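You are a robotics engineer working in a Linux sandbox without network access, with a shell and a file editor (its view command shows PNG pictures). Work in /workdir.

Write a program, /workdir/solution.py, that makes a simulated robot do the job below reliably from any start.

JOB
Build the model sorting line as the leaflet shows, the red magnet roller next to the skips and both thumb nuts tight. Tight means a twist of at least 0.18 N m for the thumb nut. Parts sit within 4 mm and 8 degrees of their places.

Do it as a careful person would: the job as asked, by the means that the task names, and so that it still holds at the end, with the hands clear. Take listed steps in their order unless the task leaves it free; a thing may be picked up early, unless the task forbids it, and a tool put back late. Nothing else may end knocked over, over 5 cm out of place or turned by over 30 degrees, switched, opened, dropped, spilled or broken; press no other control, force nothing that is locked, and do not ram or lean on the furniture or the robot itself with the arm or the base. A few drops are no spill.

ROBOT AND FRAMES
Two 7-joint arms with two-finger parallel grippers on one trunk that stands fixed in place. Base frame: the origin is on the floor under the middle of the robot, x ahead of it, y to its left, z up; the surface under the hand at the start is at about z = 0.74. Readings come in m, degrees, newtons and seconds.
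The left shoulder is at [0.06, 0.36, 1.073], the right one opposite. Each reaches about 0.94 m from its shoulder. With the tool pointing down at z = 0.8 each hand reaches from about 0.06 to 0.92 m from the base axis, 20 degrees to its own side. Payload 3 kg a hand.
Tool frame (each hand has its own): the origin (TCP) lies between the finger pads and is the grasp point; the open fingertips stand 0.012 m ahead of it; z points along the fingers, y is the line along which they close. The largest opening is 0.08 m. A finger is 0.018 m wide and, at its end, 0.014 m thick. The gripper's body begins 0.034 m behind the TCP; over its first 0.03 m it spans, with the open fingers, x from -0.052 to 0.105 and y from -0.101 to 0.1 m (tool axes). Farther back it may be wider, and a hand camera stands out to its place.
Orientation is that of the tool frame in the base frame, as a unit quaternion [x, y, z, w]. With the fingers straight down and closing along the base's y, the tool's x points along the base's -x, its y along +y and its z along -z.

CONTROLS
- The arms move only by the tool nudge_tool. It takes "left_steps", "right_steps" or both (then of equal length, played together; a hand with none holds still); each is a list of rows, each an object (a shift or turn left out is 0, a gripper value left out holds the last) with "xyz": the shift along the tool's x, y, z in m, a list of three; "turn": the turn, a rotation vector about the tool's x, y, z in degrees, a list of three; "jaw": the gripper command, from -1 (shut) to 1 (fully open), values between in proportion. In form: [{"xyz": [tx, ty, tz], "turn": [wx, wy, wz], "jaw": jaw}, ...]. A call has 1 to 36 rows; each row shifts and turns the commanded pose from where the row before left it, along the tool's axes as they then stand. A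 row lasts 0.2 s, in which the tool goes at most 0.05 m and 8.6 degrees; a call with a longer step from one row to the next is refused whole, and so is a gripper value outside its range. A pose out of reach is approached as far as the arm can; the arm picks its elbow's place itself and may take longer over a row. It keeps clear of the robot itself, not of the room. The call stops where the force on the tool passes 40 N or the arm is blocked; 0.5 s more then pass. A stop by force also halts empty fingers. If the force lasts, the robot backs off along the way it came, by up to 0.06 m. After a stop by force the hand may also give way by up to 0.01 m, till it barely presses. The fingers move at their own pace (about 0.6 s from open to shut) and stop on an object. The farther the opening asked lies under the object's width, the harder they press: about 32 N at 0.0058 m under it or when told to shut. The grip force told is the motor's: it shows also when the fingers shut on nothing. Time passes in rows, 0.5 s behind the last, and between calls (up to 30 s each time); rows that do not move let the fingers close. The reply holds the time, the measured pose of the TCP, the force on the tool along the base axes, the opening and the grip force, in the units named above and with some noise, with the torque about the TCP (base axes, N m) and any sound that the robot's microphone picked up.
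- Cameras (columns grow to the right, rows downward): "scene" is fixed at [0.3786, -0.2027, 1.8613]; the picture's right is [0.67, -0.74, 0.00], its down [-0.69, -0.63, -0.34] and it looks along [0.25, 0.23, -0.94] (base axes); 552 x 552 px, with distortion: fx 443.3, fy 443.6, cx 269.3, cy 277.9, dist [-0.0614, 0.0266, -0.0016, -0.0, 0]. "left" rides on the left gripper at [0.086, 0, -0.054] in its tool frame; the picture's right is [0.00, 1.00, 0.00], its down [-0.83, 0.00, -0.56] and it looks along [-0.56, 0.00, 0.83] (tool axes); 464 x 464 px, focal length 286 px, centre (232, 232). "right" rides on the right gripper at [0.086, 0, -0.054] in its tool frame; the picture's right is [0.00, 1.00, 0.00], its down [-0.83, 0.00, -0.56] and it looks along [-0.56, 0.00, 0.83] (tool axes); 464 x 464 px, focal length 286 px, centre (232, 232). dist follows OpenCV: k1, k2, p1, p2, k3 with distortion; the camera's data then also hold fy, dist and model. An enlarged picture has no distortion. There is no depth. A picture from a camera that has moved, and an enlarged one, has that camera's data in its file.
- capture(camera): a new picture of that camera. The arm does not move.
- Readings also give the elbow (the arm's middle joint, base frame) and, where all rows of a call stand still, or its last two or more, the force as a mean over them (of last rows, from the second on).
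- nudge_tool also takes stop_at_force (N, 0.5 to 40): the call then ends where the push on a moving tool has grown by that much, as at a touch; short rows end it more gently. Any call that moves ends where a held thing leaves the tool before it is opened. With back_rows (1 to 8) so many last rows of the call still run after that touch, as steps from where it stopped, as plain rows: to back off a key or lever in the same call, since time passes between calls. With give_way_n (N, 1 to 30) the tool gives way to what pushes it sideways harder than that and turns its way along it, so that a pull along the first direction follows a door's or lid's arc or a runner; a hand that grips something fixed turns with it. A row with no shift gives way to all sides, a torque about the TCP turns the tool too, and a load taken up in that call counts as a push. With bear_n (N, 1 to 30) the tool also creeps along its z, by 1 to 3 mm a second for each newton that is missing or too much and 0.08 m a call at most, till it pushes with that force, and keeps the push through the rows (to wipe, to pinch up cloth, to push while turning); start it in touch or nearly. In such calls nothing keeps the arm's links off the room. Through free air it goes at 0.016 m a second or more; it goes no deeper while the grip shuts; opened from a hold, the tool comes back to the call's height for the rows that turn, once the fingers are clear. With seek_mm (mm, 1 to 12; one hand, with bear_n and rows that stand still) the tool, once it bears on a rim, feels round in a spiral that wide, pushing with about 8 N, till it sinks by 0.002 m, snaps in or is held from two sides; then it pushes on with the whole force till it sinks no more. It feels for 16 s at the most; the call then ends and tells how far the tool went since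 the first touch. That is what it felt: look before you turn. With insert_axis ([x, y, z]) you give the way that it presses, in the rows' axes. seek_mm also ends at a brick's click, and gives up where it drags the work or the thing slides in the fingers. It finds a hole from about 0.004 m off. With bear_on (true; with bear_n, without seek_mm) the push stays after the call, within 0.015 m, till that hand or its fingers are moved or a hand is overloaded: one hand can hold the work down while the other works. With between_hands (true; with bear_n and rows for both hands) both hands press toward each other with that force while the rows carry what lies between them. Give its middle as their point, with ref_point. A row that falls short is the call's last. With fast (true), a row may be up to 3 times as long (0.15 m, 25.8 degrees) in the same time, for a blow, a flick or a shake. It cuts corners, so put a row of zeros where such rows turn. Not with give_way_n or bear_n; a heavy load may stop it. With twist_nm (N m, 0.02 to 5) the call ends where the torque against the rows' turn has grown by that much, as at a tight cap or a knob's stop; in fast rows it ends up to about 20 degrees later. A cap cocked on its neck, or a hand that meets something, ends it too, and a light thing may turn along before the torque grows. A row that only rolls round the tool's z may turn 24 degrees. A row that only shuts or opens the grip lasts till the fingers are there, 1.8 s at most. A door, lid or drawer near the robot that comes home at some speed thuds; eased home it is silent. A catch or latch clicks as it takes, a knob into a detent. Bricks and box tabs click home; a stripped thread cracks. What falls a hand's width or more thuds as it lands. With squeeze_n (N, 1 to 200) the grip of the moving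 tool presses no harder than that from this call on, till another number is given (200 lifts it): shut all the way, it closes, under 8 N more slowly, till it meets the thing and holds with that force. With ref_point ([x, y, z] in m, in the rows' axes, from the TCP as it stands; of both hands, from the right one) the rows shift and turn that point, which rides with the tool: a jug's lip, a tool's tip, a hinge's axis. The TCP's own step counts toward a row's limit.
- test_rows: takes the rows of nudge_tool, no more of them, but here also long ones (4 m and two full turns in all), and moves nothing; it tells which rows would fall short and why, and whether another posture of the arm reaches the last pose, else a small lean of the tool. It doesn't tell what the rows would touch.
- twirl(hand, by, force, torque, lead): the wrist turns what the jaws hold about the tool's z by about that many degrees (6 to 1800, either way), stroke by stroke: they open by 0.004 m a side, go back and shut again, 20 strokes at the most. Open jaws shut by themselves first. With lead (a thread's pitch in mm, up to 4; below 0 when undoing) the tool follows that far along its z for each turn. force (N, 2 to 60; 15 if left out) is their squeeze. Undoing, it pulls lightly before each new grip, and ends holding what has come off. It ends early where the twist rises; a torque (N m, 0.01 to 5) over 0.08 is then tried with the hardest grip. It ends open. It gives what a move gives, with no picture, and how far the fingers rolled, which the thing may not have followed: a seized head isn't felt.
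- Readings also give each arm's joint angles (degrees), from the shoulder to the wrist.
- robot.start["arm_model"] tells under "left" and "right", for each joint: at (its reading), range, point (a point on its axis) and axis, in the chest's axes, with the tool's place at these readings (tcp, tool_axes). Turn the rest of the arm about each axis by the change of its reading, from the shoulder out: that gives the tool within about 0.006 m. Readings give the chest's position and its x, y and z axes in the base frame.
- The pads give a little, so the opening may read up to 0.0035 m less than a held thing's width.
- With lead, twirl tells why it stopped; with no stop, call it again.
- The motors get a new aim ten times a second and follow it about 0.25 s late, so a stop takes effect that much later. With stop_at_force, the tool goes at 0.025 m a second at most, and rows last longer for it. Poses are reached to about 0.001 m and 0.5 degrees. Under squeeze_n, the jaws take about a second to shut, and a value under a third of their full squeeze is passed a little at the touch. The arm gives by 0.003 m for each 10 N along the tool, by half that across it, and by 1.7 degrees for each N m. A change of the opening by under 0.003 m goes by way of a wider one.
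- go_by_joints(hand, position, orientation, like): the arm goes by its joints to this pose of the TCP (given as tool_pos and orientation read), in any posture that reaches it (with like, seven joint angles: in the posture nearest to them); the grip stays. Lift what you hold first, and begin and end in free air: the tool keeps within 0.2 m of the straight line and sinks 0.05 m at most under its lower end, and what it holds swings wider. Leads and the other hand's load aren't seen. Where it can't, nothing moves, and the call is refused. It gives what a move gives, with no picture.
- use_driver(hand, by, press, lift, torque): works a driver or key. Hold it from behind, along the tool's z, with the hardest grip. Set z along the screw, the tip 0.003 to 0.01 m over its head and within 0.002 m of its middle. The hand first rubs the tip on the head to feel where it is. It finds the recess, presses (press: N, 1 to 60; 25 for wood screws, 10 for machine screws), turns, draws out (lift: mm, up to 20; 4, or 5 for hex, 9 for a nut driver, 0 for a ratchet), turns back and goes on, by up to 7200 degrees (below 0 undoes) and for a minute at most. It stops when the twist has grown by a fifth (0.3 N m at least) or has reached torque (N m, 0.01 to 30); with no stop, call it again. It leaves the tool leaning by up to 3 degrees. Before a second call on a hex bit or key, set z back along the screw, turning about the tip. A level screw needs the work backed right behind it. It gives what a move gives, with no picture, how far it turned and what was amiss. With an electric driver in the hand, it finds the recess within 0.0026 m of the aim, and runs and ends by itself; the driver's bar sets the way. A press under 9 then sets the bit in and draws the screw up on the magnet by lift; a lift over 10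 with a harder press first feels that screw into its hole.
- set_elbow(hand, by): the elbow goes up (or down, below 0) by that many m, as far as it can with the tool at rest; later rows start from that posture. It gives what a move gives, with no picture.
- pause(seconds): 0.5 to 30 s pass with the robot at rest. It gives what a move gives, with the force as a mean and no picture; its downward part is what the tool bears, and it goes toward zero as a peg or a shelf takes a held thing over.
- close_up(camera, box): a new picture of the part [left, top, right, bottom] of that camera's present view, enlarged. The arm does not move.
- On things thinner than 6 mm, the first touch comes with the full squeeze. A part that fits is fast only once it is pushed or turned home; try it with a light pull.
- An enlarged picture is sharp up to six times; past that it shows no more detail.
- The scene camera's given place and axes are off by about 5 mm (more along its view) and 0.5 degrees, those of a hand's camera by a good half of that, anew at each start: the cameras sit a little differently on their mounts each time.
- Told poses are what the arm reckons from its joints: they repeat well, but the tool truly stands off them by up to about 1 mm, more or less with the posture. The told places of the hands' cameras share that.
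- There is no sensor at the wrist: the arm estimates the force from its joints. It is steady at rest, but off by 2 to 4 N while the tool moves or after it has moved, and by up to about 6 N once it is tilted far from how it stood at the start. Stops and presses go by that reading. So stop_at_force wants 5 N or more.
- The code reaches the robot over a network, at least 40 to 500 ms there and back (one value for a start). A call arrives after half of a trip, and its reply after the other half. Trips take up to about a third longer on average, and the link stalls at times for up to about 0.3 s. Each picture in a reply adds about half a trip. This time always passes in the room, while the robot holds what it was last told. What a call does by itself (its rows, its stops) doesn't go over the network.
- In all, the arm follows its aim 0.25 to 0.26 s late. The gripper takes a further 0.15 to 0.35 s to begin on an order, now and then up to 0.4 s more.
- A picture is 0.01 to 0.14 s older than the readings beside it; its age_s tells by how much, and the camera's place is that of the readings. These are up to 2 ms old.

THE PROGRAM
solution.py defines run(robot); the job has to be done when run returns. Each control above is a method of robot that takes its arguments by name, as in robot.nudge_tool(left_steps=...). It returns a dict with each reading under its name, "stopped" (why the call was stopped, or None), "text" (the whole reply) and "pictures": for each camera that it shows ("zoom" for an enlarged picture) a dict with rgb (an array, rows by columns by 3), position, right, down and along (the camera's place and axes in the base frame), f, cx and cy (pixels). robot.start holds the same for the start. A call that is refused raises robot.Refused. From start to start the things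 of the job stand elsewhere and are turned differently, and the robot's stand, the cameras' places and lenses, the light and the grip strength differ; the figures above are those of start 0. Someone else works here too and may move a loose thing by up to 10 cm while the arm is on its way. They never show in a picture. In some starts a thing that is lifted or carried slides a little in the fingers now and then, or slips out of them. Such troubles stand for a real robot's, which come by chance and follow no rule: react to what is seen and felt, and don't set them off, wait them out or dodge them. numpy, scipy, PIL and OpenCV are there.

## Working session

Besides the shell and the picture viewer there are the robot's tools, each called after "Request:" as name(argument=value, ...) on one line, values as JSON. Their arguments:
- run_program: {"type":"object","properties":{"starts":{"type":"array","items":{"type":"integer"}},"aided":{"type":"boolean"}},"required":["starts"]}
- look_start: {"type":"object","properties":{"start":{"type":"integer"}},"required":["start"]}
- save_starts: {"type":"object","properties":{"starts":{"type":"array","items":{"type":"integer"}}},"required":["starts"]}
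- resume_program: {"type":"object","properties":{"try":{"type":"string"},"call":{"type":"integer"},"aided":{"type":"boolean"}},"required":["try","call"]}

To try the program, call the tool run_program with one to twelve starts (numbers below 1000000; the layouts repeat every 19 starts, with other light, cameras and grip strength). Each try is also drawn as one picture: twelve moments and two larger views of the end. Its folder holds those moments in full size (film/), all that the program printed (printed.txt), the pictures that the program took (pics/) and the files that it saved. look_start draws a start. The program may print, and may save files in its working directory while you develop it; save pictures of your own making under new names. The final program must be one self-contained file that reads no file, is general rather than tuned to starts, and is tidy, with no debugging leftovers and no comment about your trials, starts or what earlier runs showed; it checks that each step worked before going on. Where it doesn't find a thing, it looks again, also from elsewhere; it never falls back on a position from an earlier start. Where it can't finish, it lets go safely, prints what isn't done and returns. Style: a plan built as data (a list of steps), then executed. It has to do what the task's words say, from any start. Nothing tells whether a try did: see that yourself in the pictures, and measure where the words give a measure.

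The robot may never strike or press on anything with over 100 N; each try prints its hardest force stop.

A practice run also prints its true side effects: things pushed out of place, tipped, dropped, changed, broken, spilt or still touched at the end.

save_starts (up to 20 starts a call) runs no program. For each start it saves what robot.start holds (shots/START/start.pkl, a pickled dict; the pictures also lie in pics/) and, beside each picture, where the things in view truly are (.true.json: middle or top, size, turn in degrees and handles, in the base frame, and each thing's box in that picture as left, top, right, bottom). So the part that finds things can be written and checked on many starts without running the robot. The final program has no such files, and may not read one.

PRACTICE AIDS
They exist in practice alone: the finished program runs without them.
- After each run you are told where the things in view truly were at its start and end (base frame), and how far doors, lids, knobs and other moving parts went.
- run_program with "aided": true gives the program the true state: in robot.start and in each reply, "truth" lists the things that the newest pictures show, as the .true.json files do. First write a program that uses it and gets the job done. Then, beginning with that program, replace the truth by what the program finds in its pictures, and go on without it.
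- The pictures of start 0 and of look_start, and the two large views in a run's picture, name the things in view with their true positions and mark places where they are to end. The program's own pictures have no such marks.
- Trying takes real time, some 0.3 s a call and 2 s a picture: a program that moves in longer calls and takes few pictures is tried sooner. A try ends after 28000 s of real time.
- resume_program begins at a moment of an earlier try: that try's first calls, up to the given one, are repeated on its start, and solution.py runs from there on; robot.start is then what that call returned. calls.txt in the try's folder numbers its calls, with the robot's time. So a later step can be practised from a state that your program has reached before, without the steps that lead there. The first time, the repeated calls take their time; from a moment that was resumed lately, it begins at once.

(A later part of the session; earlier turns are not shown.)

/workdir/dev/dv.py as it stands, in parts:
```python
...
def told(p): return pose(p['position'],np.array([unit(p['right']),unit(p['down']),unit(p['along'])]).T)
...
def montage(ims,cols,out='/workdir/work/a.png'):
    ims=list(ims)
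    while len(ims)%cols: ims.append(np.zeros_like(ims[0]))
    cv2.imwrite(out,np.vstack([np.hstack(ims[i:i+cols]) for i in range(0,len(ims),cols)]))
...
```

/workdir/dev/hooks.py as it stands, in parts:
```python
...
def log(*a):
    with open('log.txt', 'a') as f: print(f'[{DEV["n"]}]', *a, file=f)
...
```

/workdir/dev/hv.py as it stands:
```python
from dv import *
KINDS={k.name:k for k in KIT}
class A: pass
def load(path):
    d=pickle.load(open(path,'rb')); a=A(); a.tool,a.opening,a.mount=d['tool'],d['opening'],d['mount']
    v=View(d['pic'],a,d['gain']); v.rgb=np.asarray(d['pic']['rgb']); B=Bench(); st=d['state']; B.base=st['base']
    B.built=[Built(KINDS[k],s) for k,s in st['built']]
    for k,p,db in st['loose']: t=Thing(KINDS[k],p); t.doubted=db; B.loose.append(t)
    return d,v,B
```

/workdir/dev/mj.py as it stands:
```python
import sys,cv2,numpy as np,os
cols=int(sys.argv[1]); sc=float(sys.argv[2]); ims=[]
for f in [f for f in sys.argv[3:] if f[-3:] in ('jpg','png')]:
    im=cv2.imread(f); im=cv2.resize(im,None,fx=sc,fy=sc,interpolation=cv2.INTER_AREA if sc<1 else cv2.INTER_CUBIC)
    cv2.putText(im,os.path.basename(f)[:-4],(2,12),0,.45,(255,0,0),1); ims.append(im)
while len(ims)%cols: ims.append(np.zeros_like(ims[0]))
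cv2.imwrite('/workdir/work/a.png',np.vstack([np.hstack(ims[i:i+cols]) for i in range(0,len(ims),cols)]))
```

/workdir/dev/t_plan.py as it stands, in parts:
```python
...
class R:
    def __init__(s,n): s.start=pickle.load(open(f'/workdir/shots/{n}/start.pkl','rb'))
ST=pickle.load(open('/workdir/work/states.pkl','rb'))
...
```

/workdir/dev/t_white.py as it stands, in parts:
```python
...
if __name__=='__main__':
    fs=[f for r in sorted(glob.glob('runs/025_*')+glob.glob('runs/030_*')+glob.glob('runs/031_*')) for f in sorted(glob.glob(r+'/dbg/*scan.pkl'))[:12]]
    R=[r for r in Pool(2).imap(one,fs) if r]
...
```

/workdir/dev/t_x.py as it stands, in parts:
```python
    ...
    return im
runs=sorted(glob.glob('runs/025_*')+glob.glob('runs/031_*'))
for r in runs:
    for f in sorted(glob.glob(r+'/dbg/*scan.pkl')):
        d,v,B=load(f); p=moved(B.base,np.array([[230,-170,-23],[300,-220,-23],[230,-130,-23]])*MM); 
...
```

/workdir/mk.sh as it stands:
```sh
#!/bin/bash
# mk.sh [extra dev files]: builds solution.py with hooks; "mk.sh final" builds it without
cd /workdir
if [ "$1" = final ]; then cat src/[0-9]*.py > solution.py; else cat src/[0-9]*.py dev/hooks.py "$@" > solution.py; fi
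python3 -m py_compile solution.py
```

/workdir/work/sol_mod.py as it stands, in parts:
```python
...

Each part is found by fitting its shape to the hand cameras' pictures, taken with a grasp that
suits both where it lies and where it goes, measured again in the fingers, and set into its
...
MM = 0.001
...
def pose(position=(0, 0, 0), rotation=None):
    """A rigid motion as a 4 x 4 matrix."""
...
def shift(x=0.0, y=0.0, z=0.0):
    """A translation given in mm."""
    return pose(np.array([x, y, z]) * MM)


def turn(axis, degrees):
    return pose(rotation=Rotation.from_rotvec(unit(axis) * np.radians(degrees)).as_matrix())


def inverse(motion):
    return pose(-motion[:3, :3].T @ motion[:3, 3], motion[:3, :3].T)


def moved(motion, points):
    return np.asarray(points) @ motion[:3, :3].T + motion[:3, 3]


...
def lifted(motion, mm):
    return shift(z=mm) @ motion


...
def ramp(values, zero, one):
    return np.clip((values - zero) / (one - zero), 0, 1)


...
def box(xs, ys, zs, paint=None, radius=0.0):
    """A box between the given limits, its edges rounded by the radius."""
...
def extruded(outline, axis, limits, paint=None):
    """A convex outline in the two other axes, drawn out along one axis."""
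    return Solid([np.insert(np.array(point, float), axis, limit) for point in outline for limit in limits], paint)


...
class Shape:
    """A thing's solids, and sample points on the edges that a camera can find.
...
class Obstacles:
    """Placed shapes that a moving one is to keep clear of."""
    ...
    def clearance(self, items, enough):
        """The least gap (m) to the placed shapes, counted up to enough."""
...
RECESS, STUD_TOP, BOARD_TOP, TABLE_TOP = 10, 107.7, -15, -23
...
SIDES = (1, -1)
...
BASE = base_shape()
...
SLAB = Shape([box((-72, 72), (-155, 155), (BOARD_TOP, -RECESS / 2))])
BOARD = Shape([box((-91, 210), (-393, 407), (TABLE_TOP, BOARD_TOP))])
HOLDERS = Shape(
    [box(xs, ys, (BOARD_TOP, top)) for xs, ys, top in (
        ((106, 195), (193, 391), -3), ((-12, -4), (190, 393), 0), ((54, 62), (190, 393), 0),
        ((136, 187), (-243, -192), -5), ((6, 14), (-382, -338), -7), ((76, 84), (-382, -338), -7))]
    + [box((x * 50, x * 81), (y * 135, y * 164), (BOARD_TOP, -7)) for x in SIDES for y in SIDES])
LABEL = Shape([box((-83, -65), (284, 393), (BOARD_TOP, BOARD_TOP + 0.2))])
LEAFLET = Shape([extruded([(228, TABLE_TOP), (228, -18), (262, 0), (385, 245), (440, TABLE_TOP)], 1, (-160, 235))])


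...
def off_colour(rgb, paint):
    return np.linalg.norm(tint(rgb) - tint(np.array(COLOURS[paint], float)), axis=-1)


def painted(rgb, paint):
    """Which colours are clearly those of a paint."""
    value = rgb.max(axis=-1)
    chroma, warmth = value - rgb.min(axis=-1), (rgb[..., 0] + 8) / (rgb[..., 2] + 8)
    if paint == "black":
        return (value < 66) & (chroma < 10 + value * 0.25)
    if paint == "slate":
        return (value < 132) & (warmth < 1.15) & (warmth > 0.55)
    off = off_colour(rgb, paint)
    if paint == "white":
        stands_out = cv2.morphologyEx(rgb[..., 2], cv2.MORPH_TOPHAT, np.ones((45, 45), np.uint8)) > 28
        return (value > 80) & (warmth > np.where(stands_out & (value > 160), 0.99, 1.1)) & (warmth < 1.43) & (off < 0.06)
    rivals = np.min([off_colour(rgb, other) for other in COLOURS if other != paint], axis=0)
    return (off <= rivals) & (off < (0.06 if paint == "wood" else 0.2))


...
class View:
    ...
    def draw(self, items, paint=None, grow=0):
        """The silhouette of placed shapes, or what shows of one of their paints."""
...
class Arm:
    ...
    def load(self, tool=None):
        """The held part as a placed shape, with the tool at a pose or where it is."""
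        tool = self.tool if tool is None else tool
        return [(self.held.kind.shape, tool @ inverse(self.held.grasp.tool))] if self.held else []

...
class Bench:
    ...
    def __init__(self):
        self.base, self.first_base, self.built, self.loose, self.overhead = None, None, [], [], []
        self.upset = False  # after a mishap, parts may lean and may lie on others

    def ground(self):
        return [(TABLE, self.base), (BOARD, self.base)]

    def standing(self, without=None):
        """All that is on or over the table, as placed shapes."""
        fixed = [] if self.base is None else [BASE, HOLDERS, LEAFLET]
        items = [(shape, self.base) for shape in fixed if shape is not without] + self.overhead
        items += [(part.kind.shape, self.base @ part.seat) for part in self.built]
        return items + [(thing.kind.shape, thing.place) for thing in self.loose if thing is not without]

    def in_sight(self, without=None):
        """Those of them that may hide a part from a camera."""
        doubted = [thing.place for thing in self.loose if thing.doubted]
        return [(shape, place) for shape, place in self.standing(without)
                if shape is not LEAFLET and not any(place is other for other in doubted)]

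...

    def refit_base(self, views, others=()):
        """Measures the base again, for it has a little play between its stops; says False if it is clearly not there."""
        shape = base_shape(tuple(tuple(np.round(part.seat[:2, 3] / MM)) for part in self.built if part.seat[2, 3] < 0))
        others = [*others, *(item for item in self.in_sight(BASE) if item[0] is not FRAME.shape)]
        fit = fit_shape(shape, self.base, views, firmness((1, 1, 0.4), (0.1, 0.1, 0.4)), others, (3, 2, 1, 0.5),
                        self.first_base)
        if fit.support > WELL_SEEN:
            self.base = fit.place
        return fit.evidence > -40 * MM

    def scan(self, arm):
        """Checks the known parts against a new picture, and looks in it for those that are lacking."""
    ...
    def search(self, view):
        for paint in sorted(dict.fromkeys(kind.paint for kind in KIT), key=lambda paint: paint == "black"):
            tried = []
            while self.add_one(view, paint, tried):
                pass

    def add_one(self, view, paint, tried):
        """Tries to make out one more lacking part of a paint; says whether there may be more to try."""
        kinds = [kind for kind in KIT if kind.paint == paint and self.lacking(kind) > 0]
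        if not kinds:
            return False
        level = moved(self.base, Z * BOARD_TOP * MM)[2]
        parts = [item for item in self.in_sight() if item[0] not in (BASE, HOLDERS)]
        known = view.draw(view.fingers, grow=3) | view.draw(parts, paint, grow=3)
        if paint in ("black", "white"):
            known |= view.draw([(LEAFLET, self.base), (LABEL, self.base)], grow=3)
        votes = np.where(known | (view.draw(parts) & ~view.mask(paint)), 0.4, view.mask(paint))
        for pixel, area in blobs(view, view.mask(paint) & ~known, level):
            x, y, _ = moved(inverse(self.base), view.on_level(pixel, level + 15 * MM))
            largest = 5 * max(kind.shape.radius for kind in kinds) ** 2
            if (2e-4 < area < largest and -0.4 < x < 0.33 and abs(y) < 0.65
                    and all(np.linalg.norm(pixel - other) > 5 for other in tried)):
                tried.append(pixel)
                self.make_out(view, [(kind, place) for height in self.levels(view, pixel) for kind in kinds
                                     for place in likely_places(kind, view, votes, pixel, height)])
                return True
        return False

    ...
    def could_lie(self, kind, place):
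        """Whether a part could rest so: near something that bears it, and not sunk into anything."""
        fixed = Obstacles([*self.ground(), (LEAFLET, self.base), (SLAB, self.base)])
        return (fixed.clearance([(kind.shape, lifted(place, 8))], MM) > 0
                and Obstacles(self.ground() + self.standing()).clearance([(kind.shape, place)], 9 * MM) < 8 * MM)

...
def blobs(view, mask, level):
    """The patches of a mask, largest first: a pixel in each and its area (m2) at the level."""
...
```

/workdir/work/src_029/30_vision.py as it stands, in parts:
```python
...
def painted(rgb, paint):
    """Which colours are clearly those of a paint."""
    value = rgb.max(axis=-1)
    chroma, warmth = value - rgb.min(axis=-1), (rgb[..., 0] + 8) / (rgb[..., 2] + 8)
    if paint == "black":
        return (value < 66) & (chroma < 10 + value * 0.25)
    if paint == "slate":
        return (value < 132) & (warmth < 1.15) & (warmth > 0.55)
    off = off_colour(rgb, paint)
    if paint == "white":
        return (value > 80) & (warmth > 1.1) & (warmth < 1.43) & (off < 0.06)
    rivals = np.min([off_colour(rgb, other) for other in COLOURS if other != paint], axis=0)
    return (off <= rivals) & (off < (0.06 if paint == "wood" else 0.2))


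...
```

View /workdir/work/a.png

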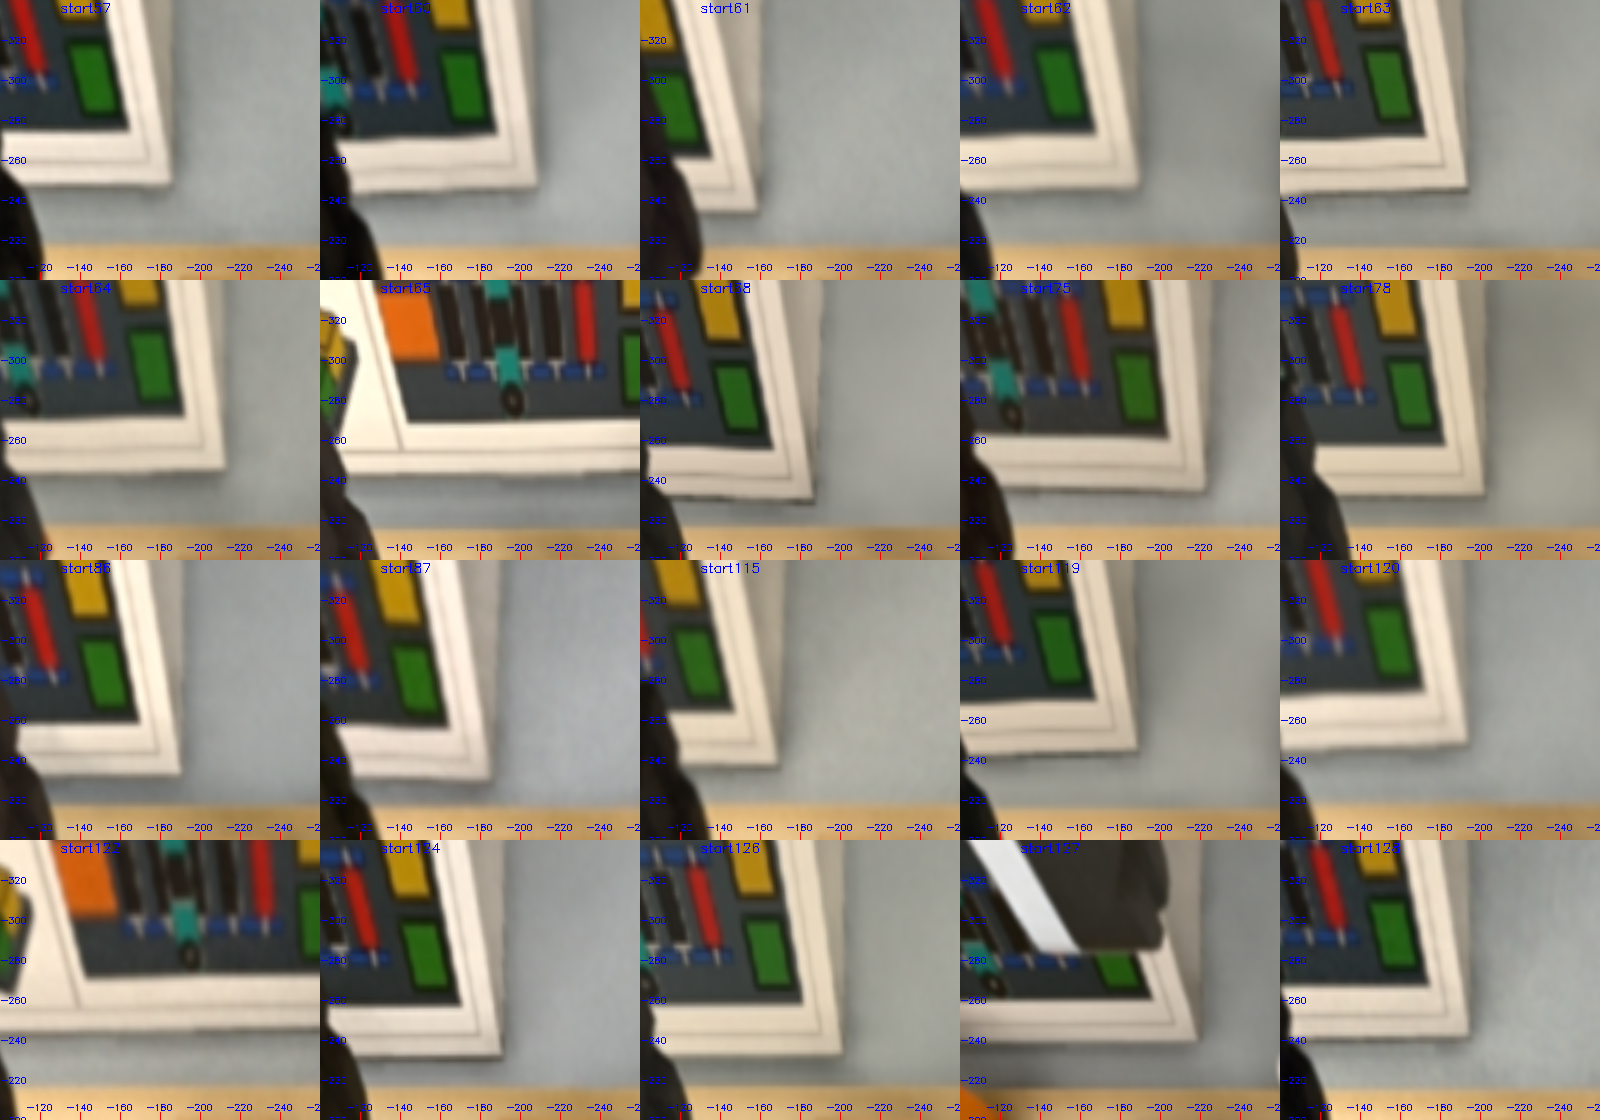

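```bash
cd /workdir && export OMP_NUM_THREADS=1 OPENBLAS_NUM_THREADS=1; ls shots | tr '\n' ' '; ls shots/0 shots/0/pics; cat > dev/t_leaf.py <<'E'
from dv import *
import json
def base_of(n):
    for f in glob.glob(f'shots/{n}/pics/*.true.json'):
        j=json.load(open(f)); j=j if isinstance(j,list) else j.get('things',j)
        for t in j:
            if 'base' in t['name']: return t
ims=[]
for n in range(19):
    s=pickle.load(open(f'shots/{n}/start.pkl','rb')); p=s['pictures']['scene']; t=base_of(n)
    if n==0: print(t, {k:v for k,v in p.items() if k!='rgb'})
    m=t['middle']; base=pose((m[0],m[1],m[2]-0.046))@turn(Z,(t.get('turn') or t.get('turn_deg') or -90)+90)
    cam=told(p)
    ys,zs=np.meshgrid(np.arange(450,-450,-2.),np.arange(280,-60,-2.))
    pts=moved(inverse(cam)@base,np.stack([262+zs*0.5,ys,zs],-1)*MM); px=(pts[...,:2]/pts[...,2:]*p['f']+[p['cx'],p['cy']]).astype(np.float32)
    im=cv2.remap(np.ascontiguousarray(np.asarray(p['rgb'])[:,:,::-1]),px,None,cv2.INTER_LINEAR)
    for y in range(-400,401,100): cv2.putText(im,'|'+str(y),(int((450-y)/2),165),0,.3,(255,0,0),1)
    cv2.putText(im,str(n),(2,12),0,.45,(0,0,255),1); ims.append(im)
montage(ims,4)
E
python3 dev/t_leaf.py
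```

```text
0 1 10 11 12 13 14 15 16 17 18 2 3 4 5 6 7 8 9 shots/0:
pics
start.pkl

shots/0/pics:
000_left.json
000_left.png
000_left.true.json
000_right.json
000_right.png
000_right.true.json
000_scene.json
000_scene.png
000_scene.true.json
{'name': 'sorting line base', 'centre': [0.6, 0.033, 0.809], 'size': [0.31, 0.144, 0.123], 'yaw': -90.0, 'tilt': 0, 'foot_top_z': [0.748, 0.871], 'box': [199, 250, 324, 329]} {'position': array([ 0.379, -0.203,  1.861]), 'right': array([ 0.674, -0.739,  0.   ]), 'down': array([-0.694, -0.634, -0.342]), 'along': array([ 0.253,  0.231, -0.94 ]), 'f': 443.3, 'cx': 269.3, 'cy': 277.9, 'fy': 443.6, 'dist': array([-0.061,  0.027, -0.002, -0.   ,  0.   ]), 'model': 'radial', 'age_s': 0.028}Traceback (most recent call last):
  File "/workdir/dev/t_leaf.py", line 12, in <module>
    m=t['middle']; base=pose((m[0],m[1],m[2]-0.046))@turn(Z,(t.get('turn') or t.get('turn_deg') or -90)+90)
      ~^^^^^^^^^^
KeyError: 'middle'
```

View /workdir/work/a.png

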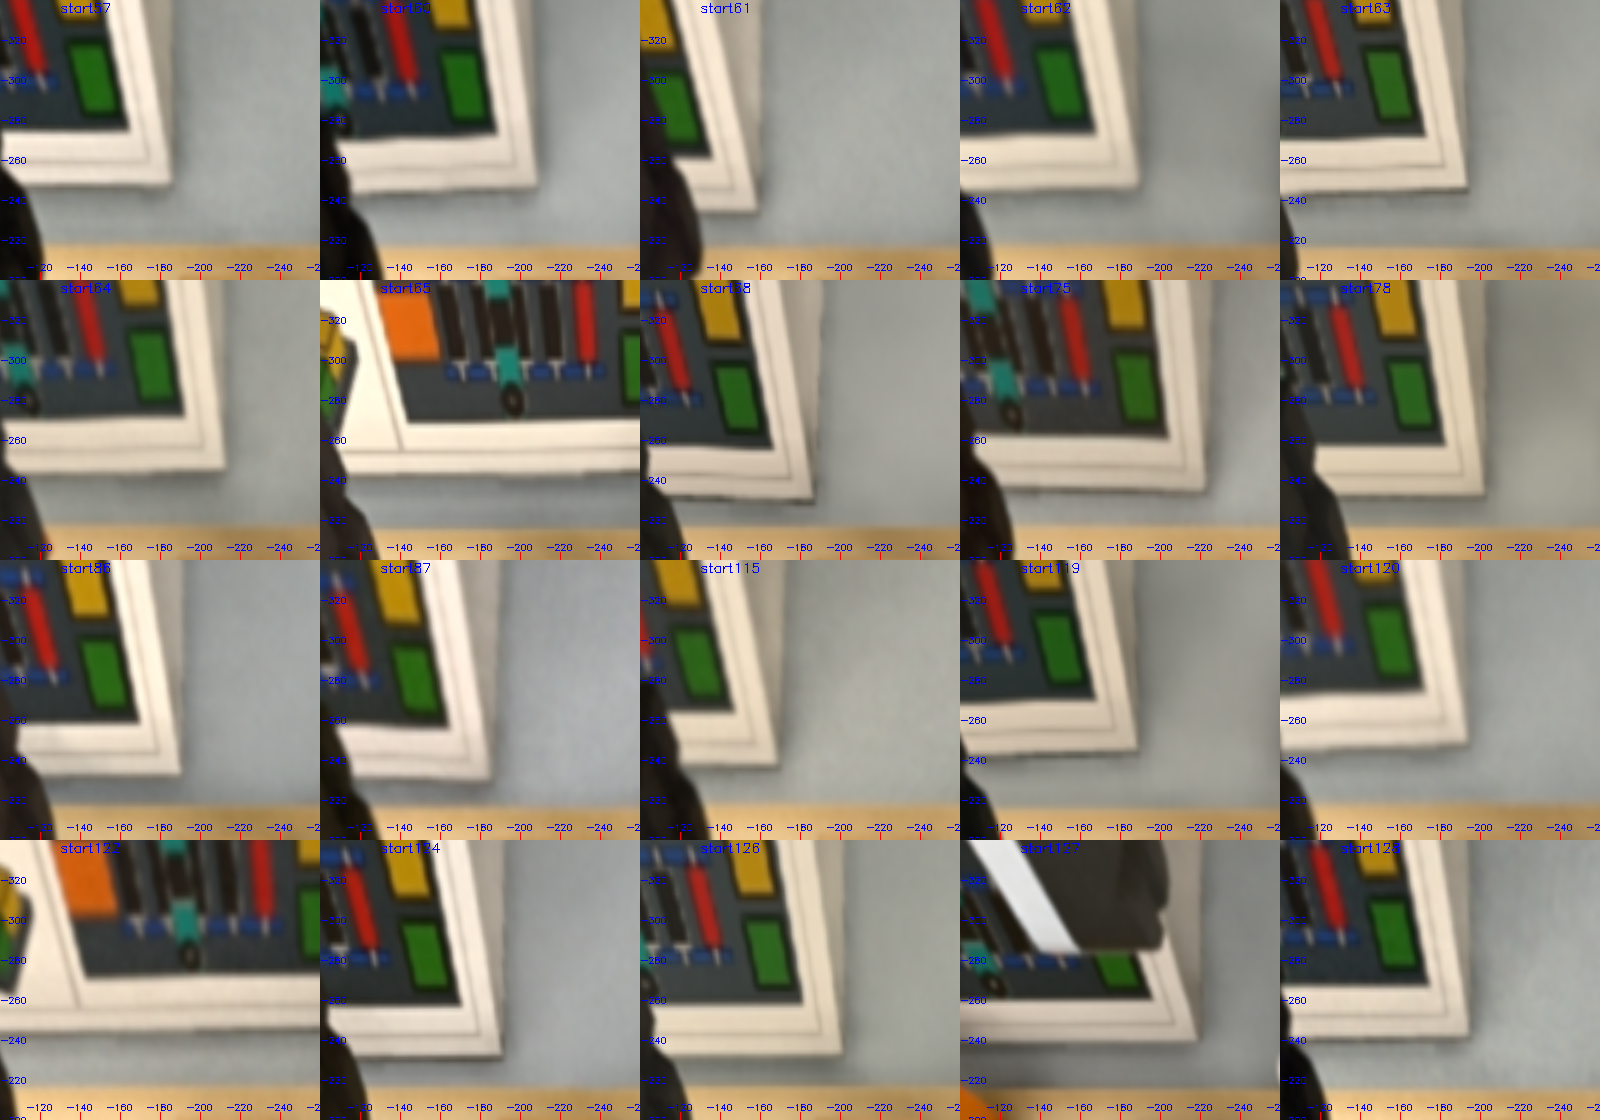

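```bash
cd /workdir && export OMP_NUM_THREADS=1 OPENBLAS_NUM_THREADS=1; sed -i "s/m=t\['middle'\]; base=.*/m=t['centre']; base=pose((m[0],m[1],m[2]-0.046))@turn(Z,t['yaw']+90)/" dev/t_leaf.py; python3 dev/t_leaf.py >/dev/null
```

```text
Traceback (most recent call last):
  File "/workdir/dev/t_leaf.py", line 12, in <module>
    m=t['centre']; base=pose((m[0],m[1],m[2]-0.046))@turn(Z,t['yaw']+90)
      ~^^^^^^^^^^
TypeError: 'NoneType' object is not subscriptable
```

View /workdir/work/a.png

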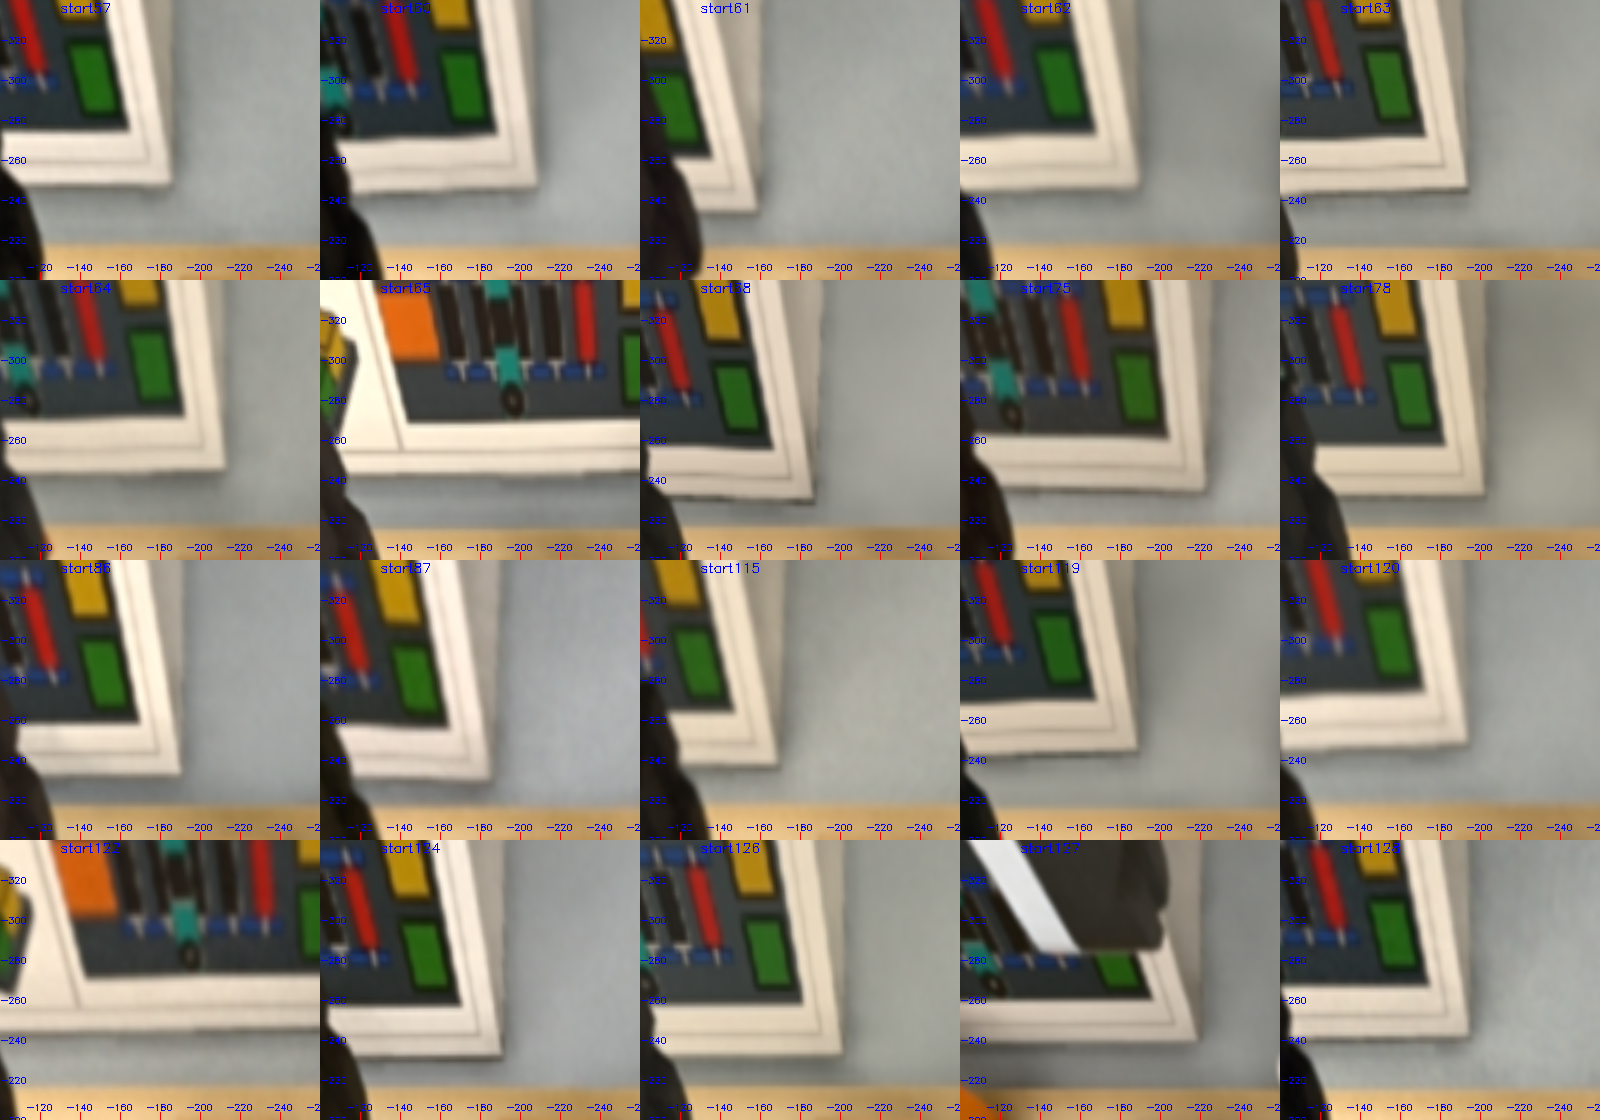

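```bash
cd /workdir && export OMP_NUM_THREADS=1 OPENBLAS_NUM_THREADS=1; sed -i "s/    if n==0: print.*/    if t is None: continue/" dev/t_leaf.py; rm work/a.png; python3 dev/t_leaf.py; ls -la work/a.png; ls runs/031_start131/pics | head -5
```

```text
-rw-r--r-- 1 agent agent 1211419 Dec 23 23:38 work/a.png
000_left.json
000_left.png
000_right.json
000_right.png
000_scene.json
```

View /workdir/work/a.png

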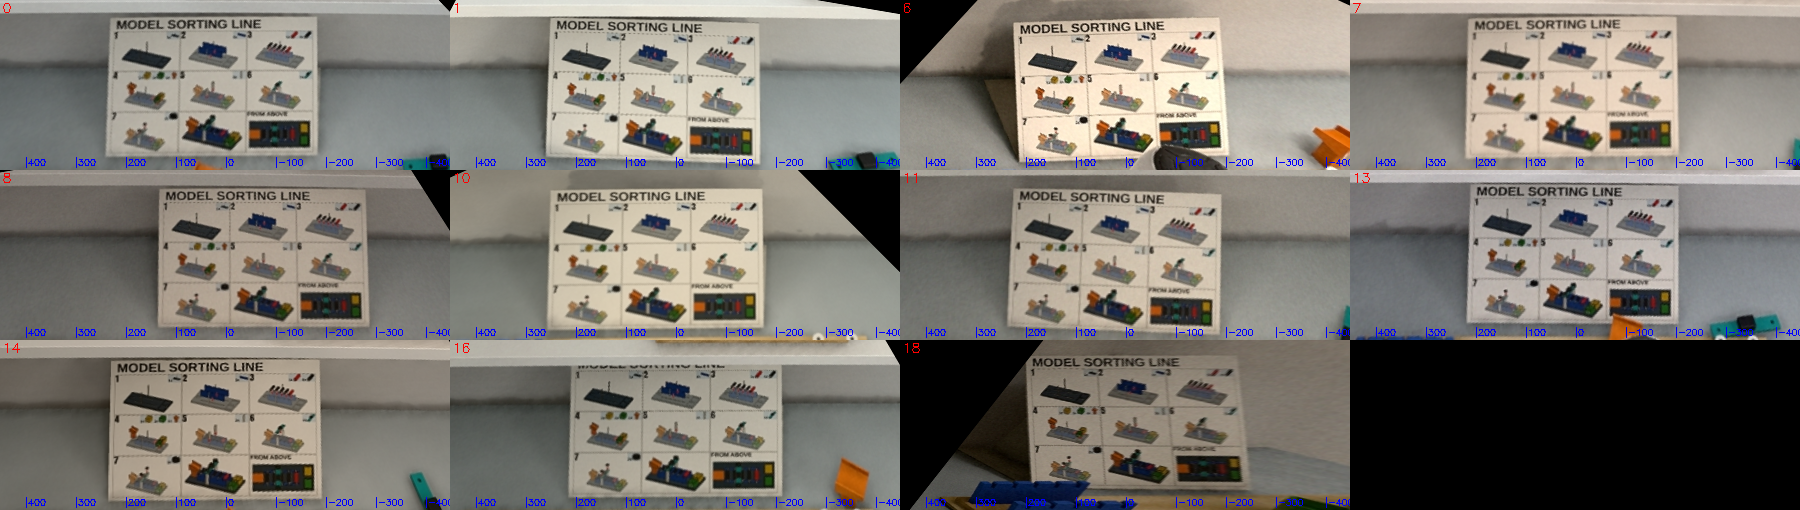

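```bash
cd /workdir && export OMP_NUM_THREADS=1 OPENBLAS_NUM_THREADS=1; cp -r src work/src_031; python3 - <<'E'
import sys; sys.path.insert(0,'dev'); from ed import *
sub(V,'''        stands_out = cv2.morphologyEx(rgb[..., 2], cv2.MORPH_TOPHAT, np.ones((45, 45), np.uint8)) > 28
        return (value > 80) & (warmth > np.where(stands_out & (value > 160), 0.99, 1.1)) & (warmth < 1.43) & (off < 0.06)
''','''        return (value > 80) & (warmth > 1.1) & (warmth < 1.43) & (off < 0.06)
''')
sub(V,'''    off = off_colour(rgb, paint)
    if paint == "white":
        return (value > 80)''','''    if paint == "lit white":  # facing up, white is as grey as the table, only brighter than what lies round it
        stands_out = cv2.morphologyEx(rgb[..., 2], cv2.MORPH_TOPHAT, np.ones((45, 45), np.uint8)) > 28
        return stands_out & (value > 160) & (warmth > 0.99) & (warmth < 1.43)
    off = off_colour(rgb, paint)
    if paint == "white":
        return (value > 80)''')
sub(SH,'''LEAFLET = Shape([extruded([(228, TABLE_TOP), (228, -18), (262, 0), (385, 245), (440, TABLE_TOP)], 1, (-160, 235))])
''','''
# The leaflet leans behind the board, somewhere along its far edge.
LEAFLET_WIDTH = 420
LEAFLET = Shape([extruded([(228, TABLE_TOP), (228, -18), (262, 0), (385, 245), (440, TABLE_TOP)], 1,
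                          [side * (LEAFLET_WIDTH / 2 + 12) for side in SIDES])])
''')
sub(B,'''        self.base, self.first_base, self.built, self.loose, self.overhead = None, None, [], [], []
''','''        self.base, self.first_base, self.leaflet = None, None, []
        self.built, self.loose, self.overhead = [], [], []
''')
sub(B,'''        fixed = [] if self.base is None else [BASE, HOLDERS, LEAFLET]
        items = [(shape, self.base) for shape in fixed if shape is not without] + self.overhead
''','''        fixed = [] if self.base is None else [BASE, HOLDERS]
        items = [(shape, self.base) for shape in fixed if shape is not without] + self.leaflet + self.overhead
''')
sub(B,'''view.draw([(LEAFLET, self.base), (LABEL, self.base)], grow=3)''','''view.draw([*self.leaflet, (LABEL, self.base)], grow=3)''')
sub(B,'''        fixed = Obstacles([*self.ground(), (LEAFLET, self.base), (SLAB, self.base)])
        return (fixed.clearance([(kind.shape, lifted(place, 8))], MM) > 0
''','''        fixed = Obstacles([*self.ground(), *self.leaflet, (SLAB, self.base)])
        parts = Obstacles([item for item in self.in_sight() if item[0] not in (BASE, HOLDERS)])
        return (fixed.clearance([(kind.shape, lifted(place, 8))], MM) > 0
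                and parts.clearance([(SPECK, place @ pose(kind.shape.centre))], MM) > 0
''')
sub(SH,'''BOARD = Shape(''','''SPECK = Shape([box((-1, 1), (-1, 1), (-1, 1))])
BOARD = Shape(''')
sub(B,'''    def refit_base(self''','''    def find_leaflet(self, picture):
        """Places the leaflet where a picture of the scene camera shows the most print."""
        ys, zs = np.meshgrid(np.arange(-360, 360, 2), np.arange(10, 220, 2))
        rays = moved(self.base, np.stack([262 + zs / 2, ys, zs], axis=-1) * MM) - picture["position"]
        local = rays @ np.c_[picture["right"], picture["down"], picture["along"]]
        pixels = local[..., :2] / local[..., 2:] * picture["f"] + (picture["cx"], picture["cy"])
        face = cv2.remap(np.float32(picture["rgb"]).mean(axis=2), np.float32(pixels), None, cv2.INTER_LINEAR,
                         borderMode=cv2.BORDER_REPLICATE)
        inked = ramp(abs(np.gradient(np.log(face + 10), axis=1)), 0.02, 0.06).mean(axis=0)
        best = np.convolve(np.sqrt(inked), np.ones(LEAFLET_WIDTH // 2 + 2), "same").argmax()
        self.leaflet = [(LEAFLET, self.base @ shift(y=ys[0, best]))]

    def refit_base(self''')
sub(B,'''            tried = []
            while self.add_one(view, paint, tried):
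                pass

    def add_one(self, view, paint, tried):
        """Tries to make out one more lacking part of a paint; says whether there may be more to try."""
''','''            for shade in [paint] + ["lit white"] * (paint == "white" and self.upset):
                tried = []
                while self.add_one(view, paint, view.mask(shade), tried):
                    pass

    def add_one(self, view, paint, mask, tried):
        """Tries to make out one more lacking part of a paint in a mask; says whether there may be more to try."""
''')
sub(B,'''(view.draw(parts) & ~view.mask(paint)), 0.4, view.mask(paint))
        for pixel, area in blobs(view, view.mask(paint) & ~known, level):''','''(view.draw(parts) & ~mask), 0.4, mask)
        for pixel, area in blobs(view, mask & ~known, level):''')
E
./mk.sh; cat > dev/t_leaf.py <<'E'
from hv import *
import json
E={57:-185,60:-208,61:-158,62:-189,63:-194,64:-212,65:-290,68:-187,75:-222,78:-202,86:-190,87:-186,115:-169,119:-189,120:-194,124:-191,126:-201,127:-219,128:-194}
ims=[]
for r in sorted(glob.glob('runs/025_*')+glob.glob('runs/030_*')+glob.glob('runs/031_*')):
    d,v,B=load(sorted(glob.glob(r+'/dbg/*scan.pkl'))[0]); p=json.load(open(r+'/pics/000_scene.json')); p['rgb']=cv2.imread(r+'/pics/000_scene.png')[:,:,::-1]
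    B.find_leaflet(p); y=(inverse(B.base)@B.leaflet[0][1])[1,3]*1e3; n=int(r.split('start')[1]); e={k%19:x for k,x in E.items()}.get(n%19)
    print(n,n%19,round(y-210),e,e and round(y-210-e),end=' | ')
    if n%19 not in [m for m,_ in ims] or (e and abs(y-210-e)>15):
        im=np.ascontiguousarray(p['rgb'][:,:,::-1]); c=moved(inverse(told(p))@B.leaflet[0][1],LEAFLET.corners); px=c[:,:2]/c[:,2:]*p['f']+[p['cx'],p['cy']]
        cv2.polylines(im,[cv2.convexHull(np.int32(px))],True,(0,0,255),2); cv2.putText(im,str(n),(2,30),0,1,(255,0,0),2); ims.append((n%19,cv2.resize(im,None,fx=.5,fy=.5,interpolation=cv2.INTER_AREA)))
montage([i for _,i in ims][:24],6)
E
python3 dev/t_leaf.py
```

```text
57 0 -190 -185 -5 | 60 3 -204 -208 4 | 61 4 -142 -158 16 | 62 5 -132 -189 57 | 63 6 -122 -194 72 | 64 7 -242 -212 -30 | 65 8 -330 -290 -40 | 68 11 -190 -186 -4 | 75 18 -224 -222 -2 | 78 2 -186 -202 16 | 86 10 -162 -191 29 | 87 11 -156 -186 30 | 114 0 -192 -185 -7 | 115 1 -144 -169 25 | 116 2 -136 -202 66 | 117 3 -202 -208 6 | 118 4 -154 -158 4 | 119 5 -178 -189 11 | 120 6 -186 -194 8 | 121 7 -214 -212 -2 | 122 8 -278 -290 12 | 123 9 -186 None None | 124 10 -170 -191 21 | 125 11 -186 -186 0 | 115 1 -144 -169 25 | 119 5 -190 -189 -1 | 120 6 -186 -194 8 | 122 8 -278 -290 12 | 124 10 -166 -191 25 | 126 12 -142 -201 59 | 127 13 -214 -219 5 | 128 14 -204 -194 -10 | 129 15 -204 None None | 130 16 -154 None None | 131 17 -220 None None | 132 18 -218 -222 4 | 
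```

View /workdir/work/a.png

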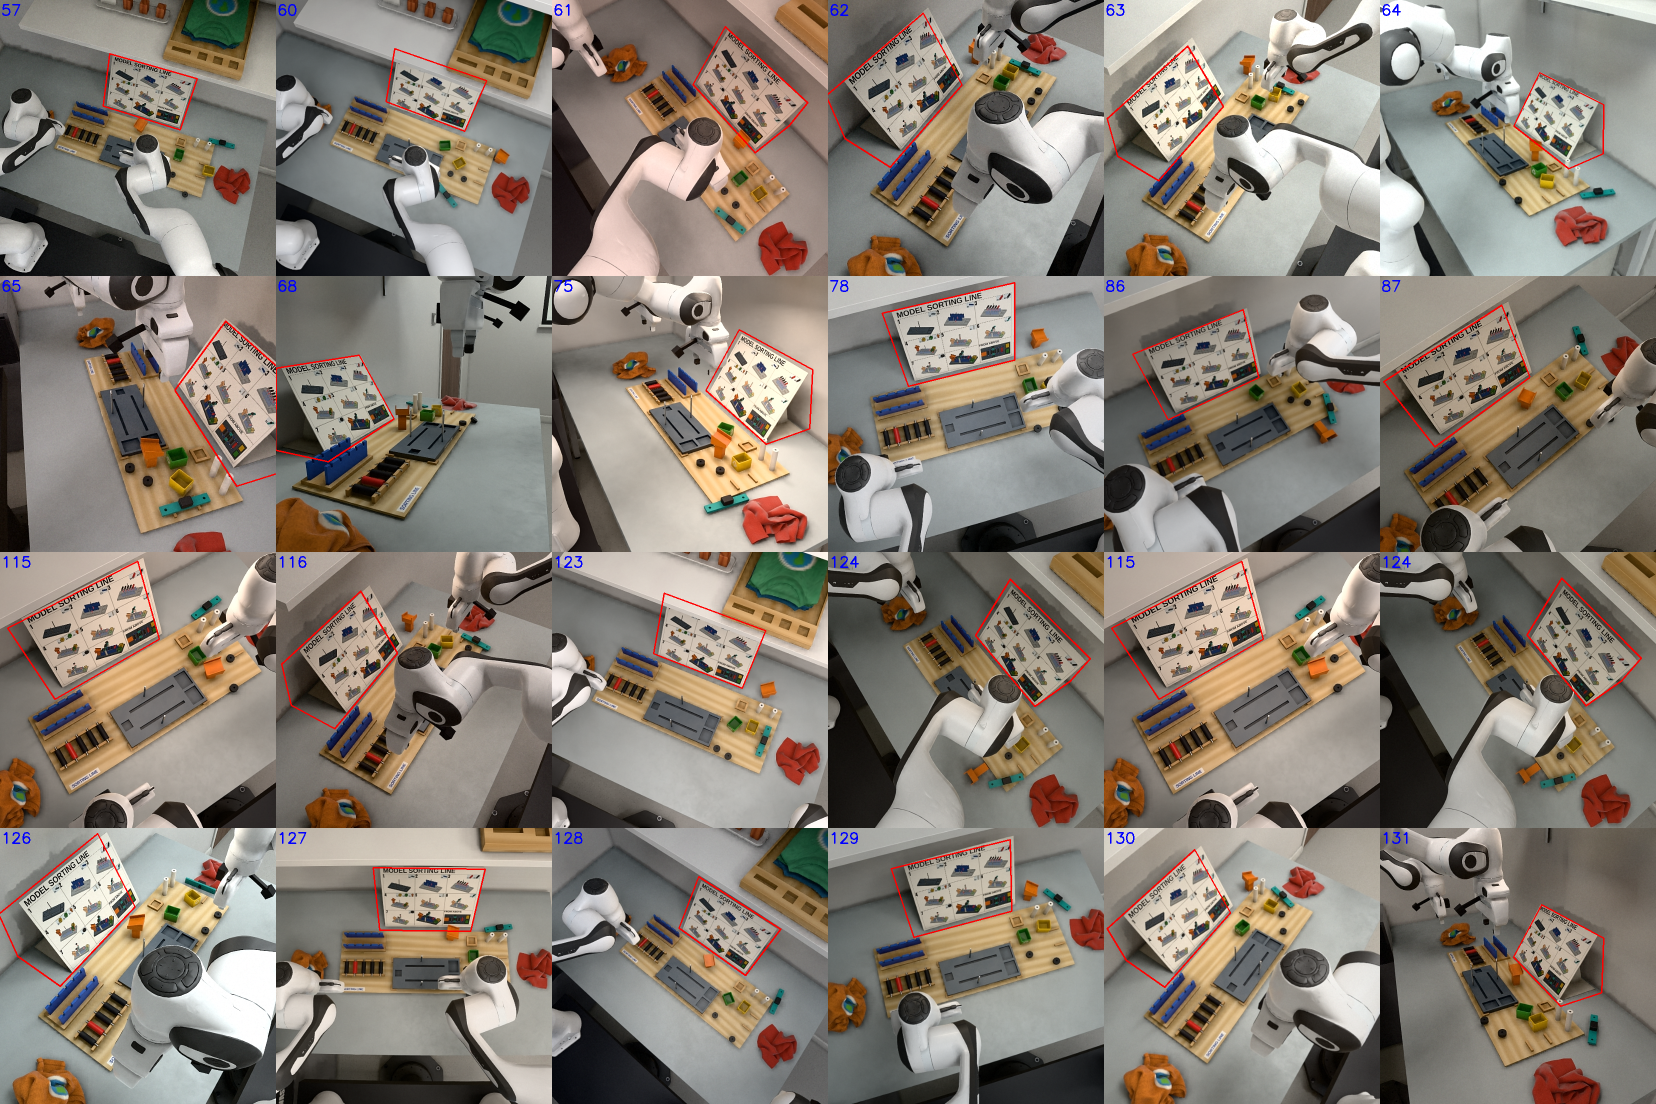

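```bash
cd /workdir && export OMP_NUM_THREADS=1 OPENBLAS_NUM_THREADS=1; python3 dev/mj.py 5 0.6 $(ls runs/025_*/dbg/*calib.jpg | awk 'NR%2==0' | head -10); head -24 runs/025_start57/calls.txt | tr '\n' ';'; ls runs/025_start57/pics | head -24 | tr '\n' ' '
```

```text
1 2.6 s nudge_tool;2 5.1 s nudge_tool;3 5.3 s capture;4 6.8 s close_up;5 7.1 s close_up;6 7.4 s close_up;7 7.7 s close_up;8 13.6 s nudge_tool;9 18.7 s nudge_tool;10 18.9 s capture;11 20.2 s close_up;12 20.5 s close_up;13 20.8 s close_up;14 21.1 s close_up;15 22.6 s pause;16 26.4 s nudge_tool;17 26.6 s capture;18 27.4 s close_up;19 28.2 s close_up;20 29.0 s close_up;21 30.6 s close_up;22 32.1 s close_up;23 32.9 s close_up;24 33.5 s close_up;000_left.json 000_left.png 000_right.json 000_right.png 000_scene.json 000_scene.png 004_right.json 004_right.png 005_zoom.json 005_zoom.png 006_zoom.json 006_zoom.png 007_zoom.json 007_zoom.png 008_zoom.json 008_zoom.png 013_left.json 013_left.png 014_zoom.json 014_zoom.png 015_zoom.json 015_zoom.png 016_zoom.json 016_zoom.png 
```

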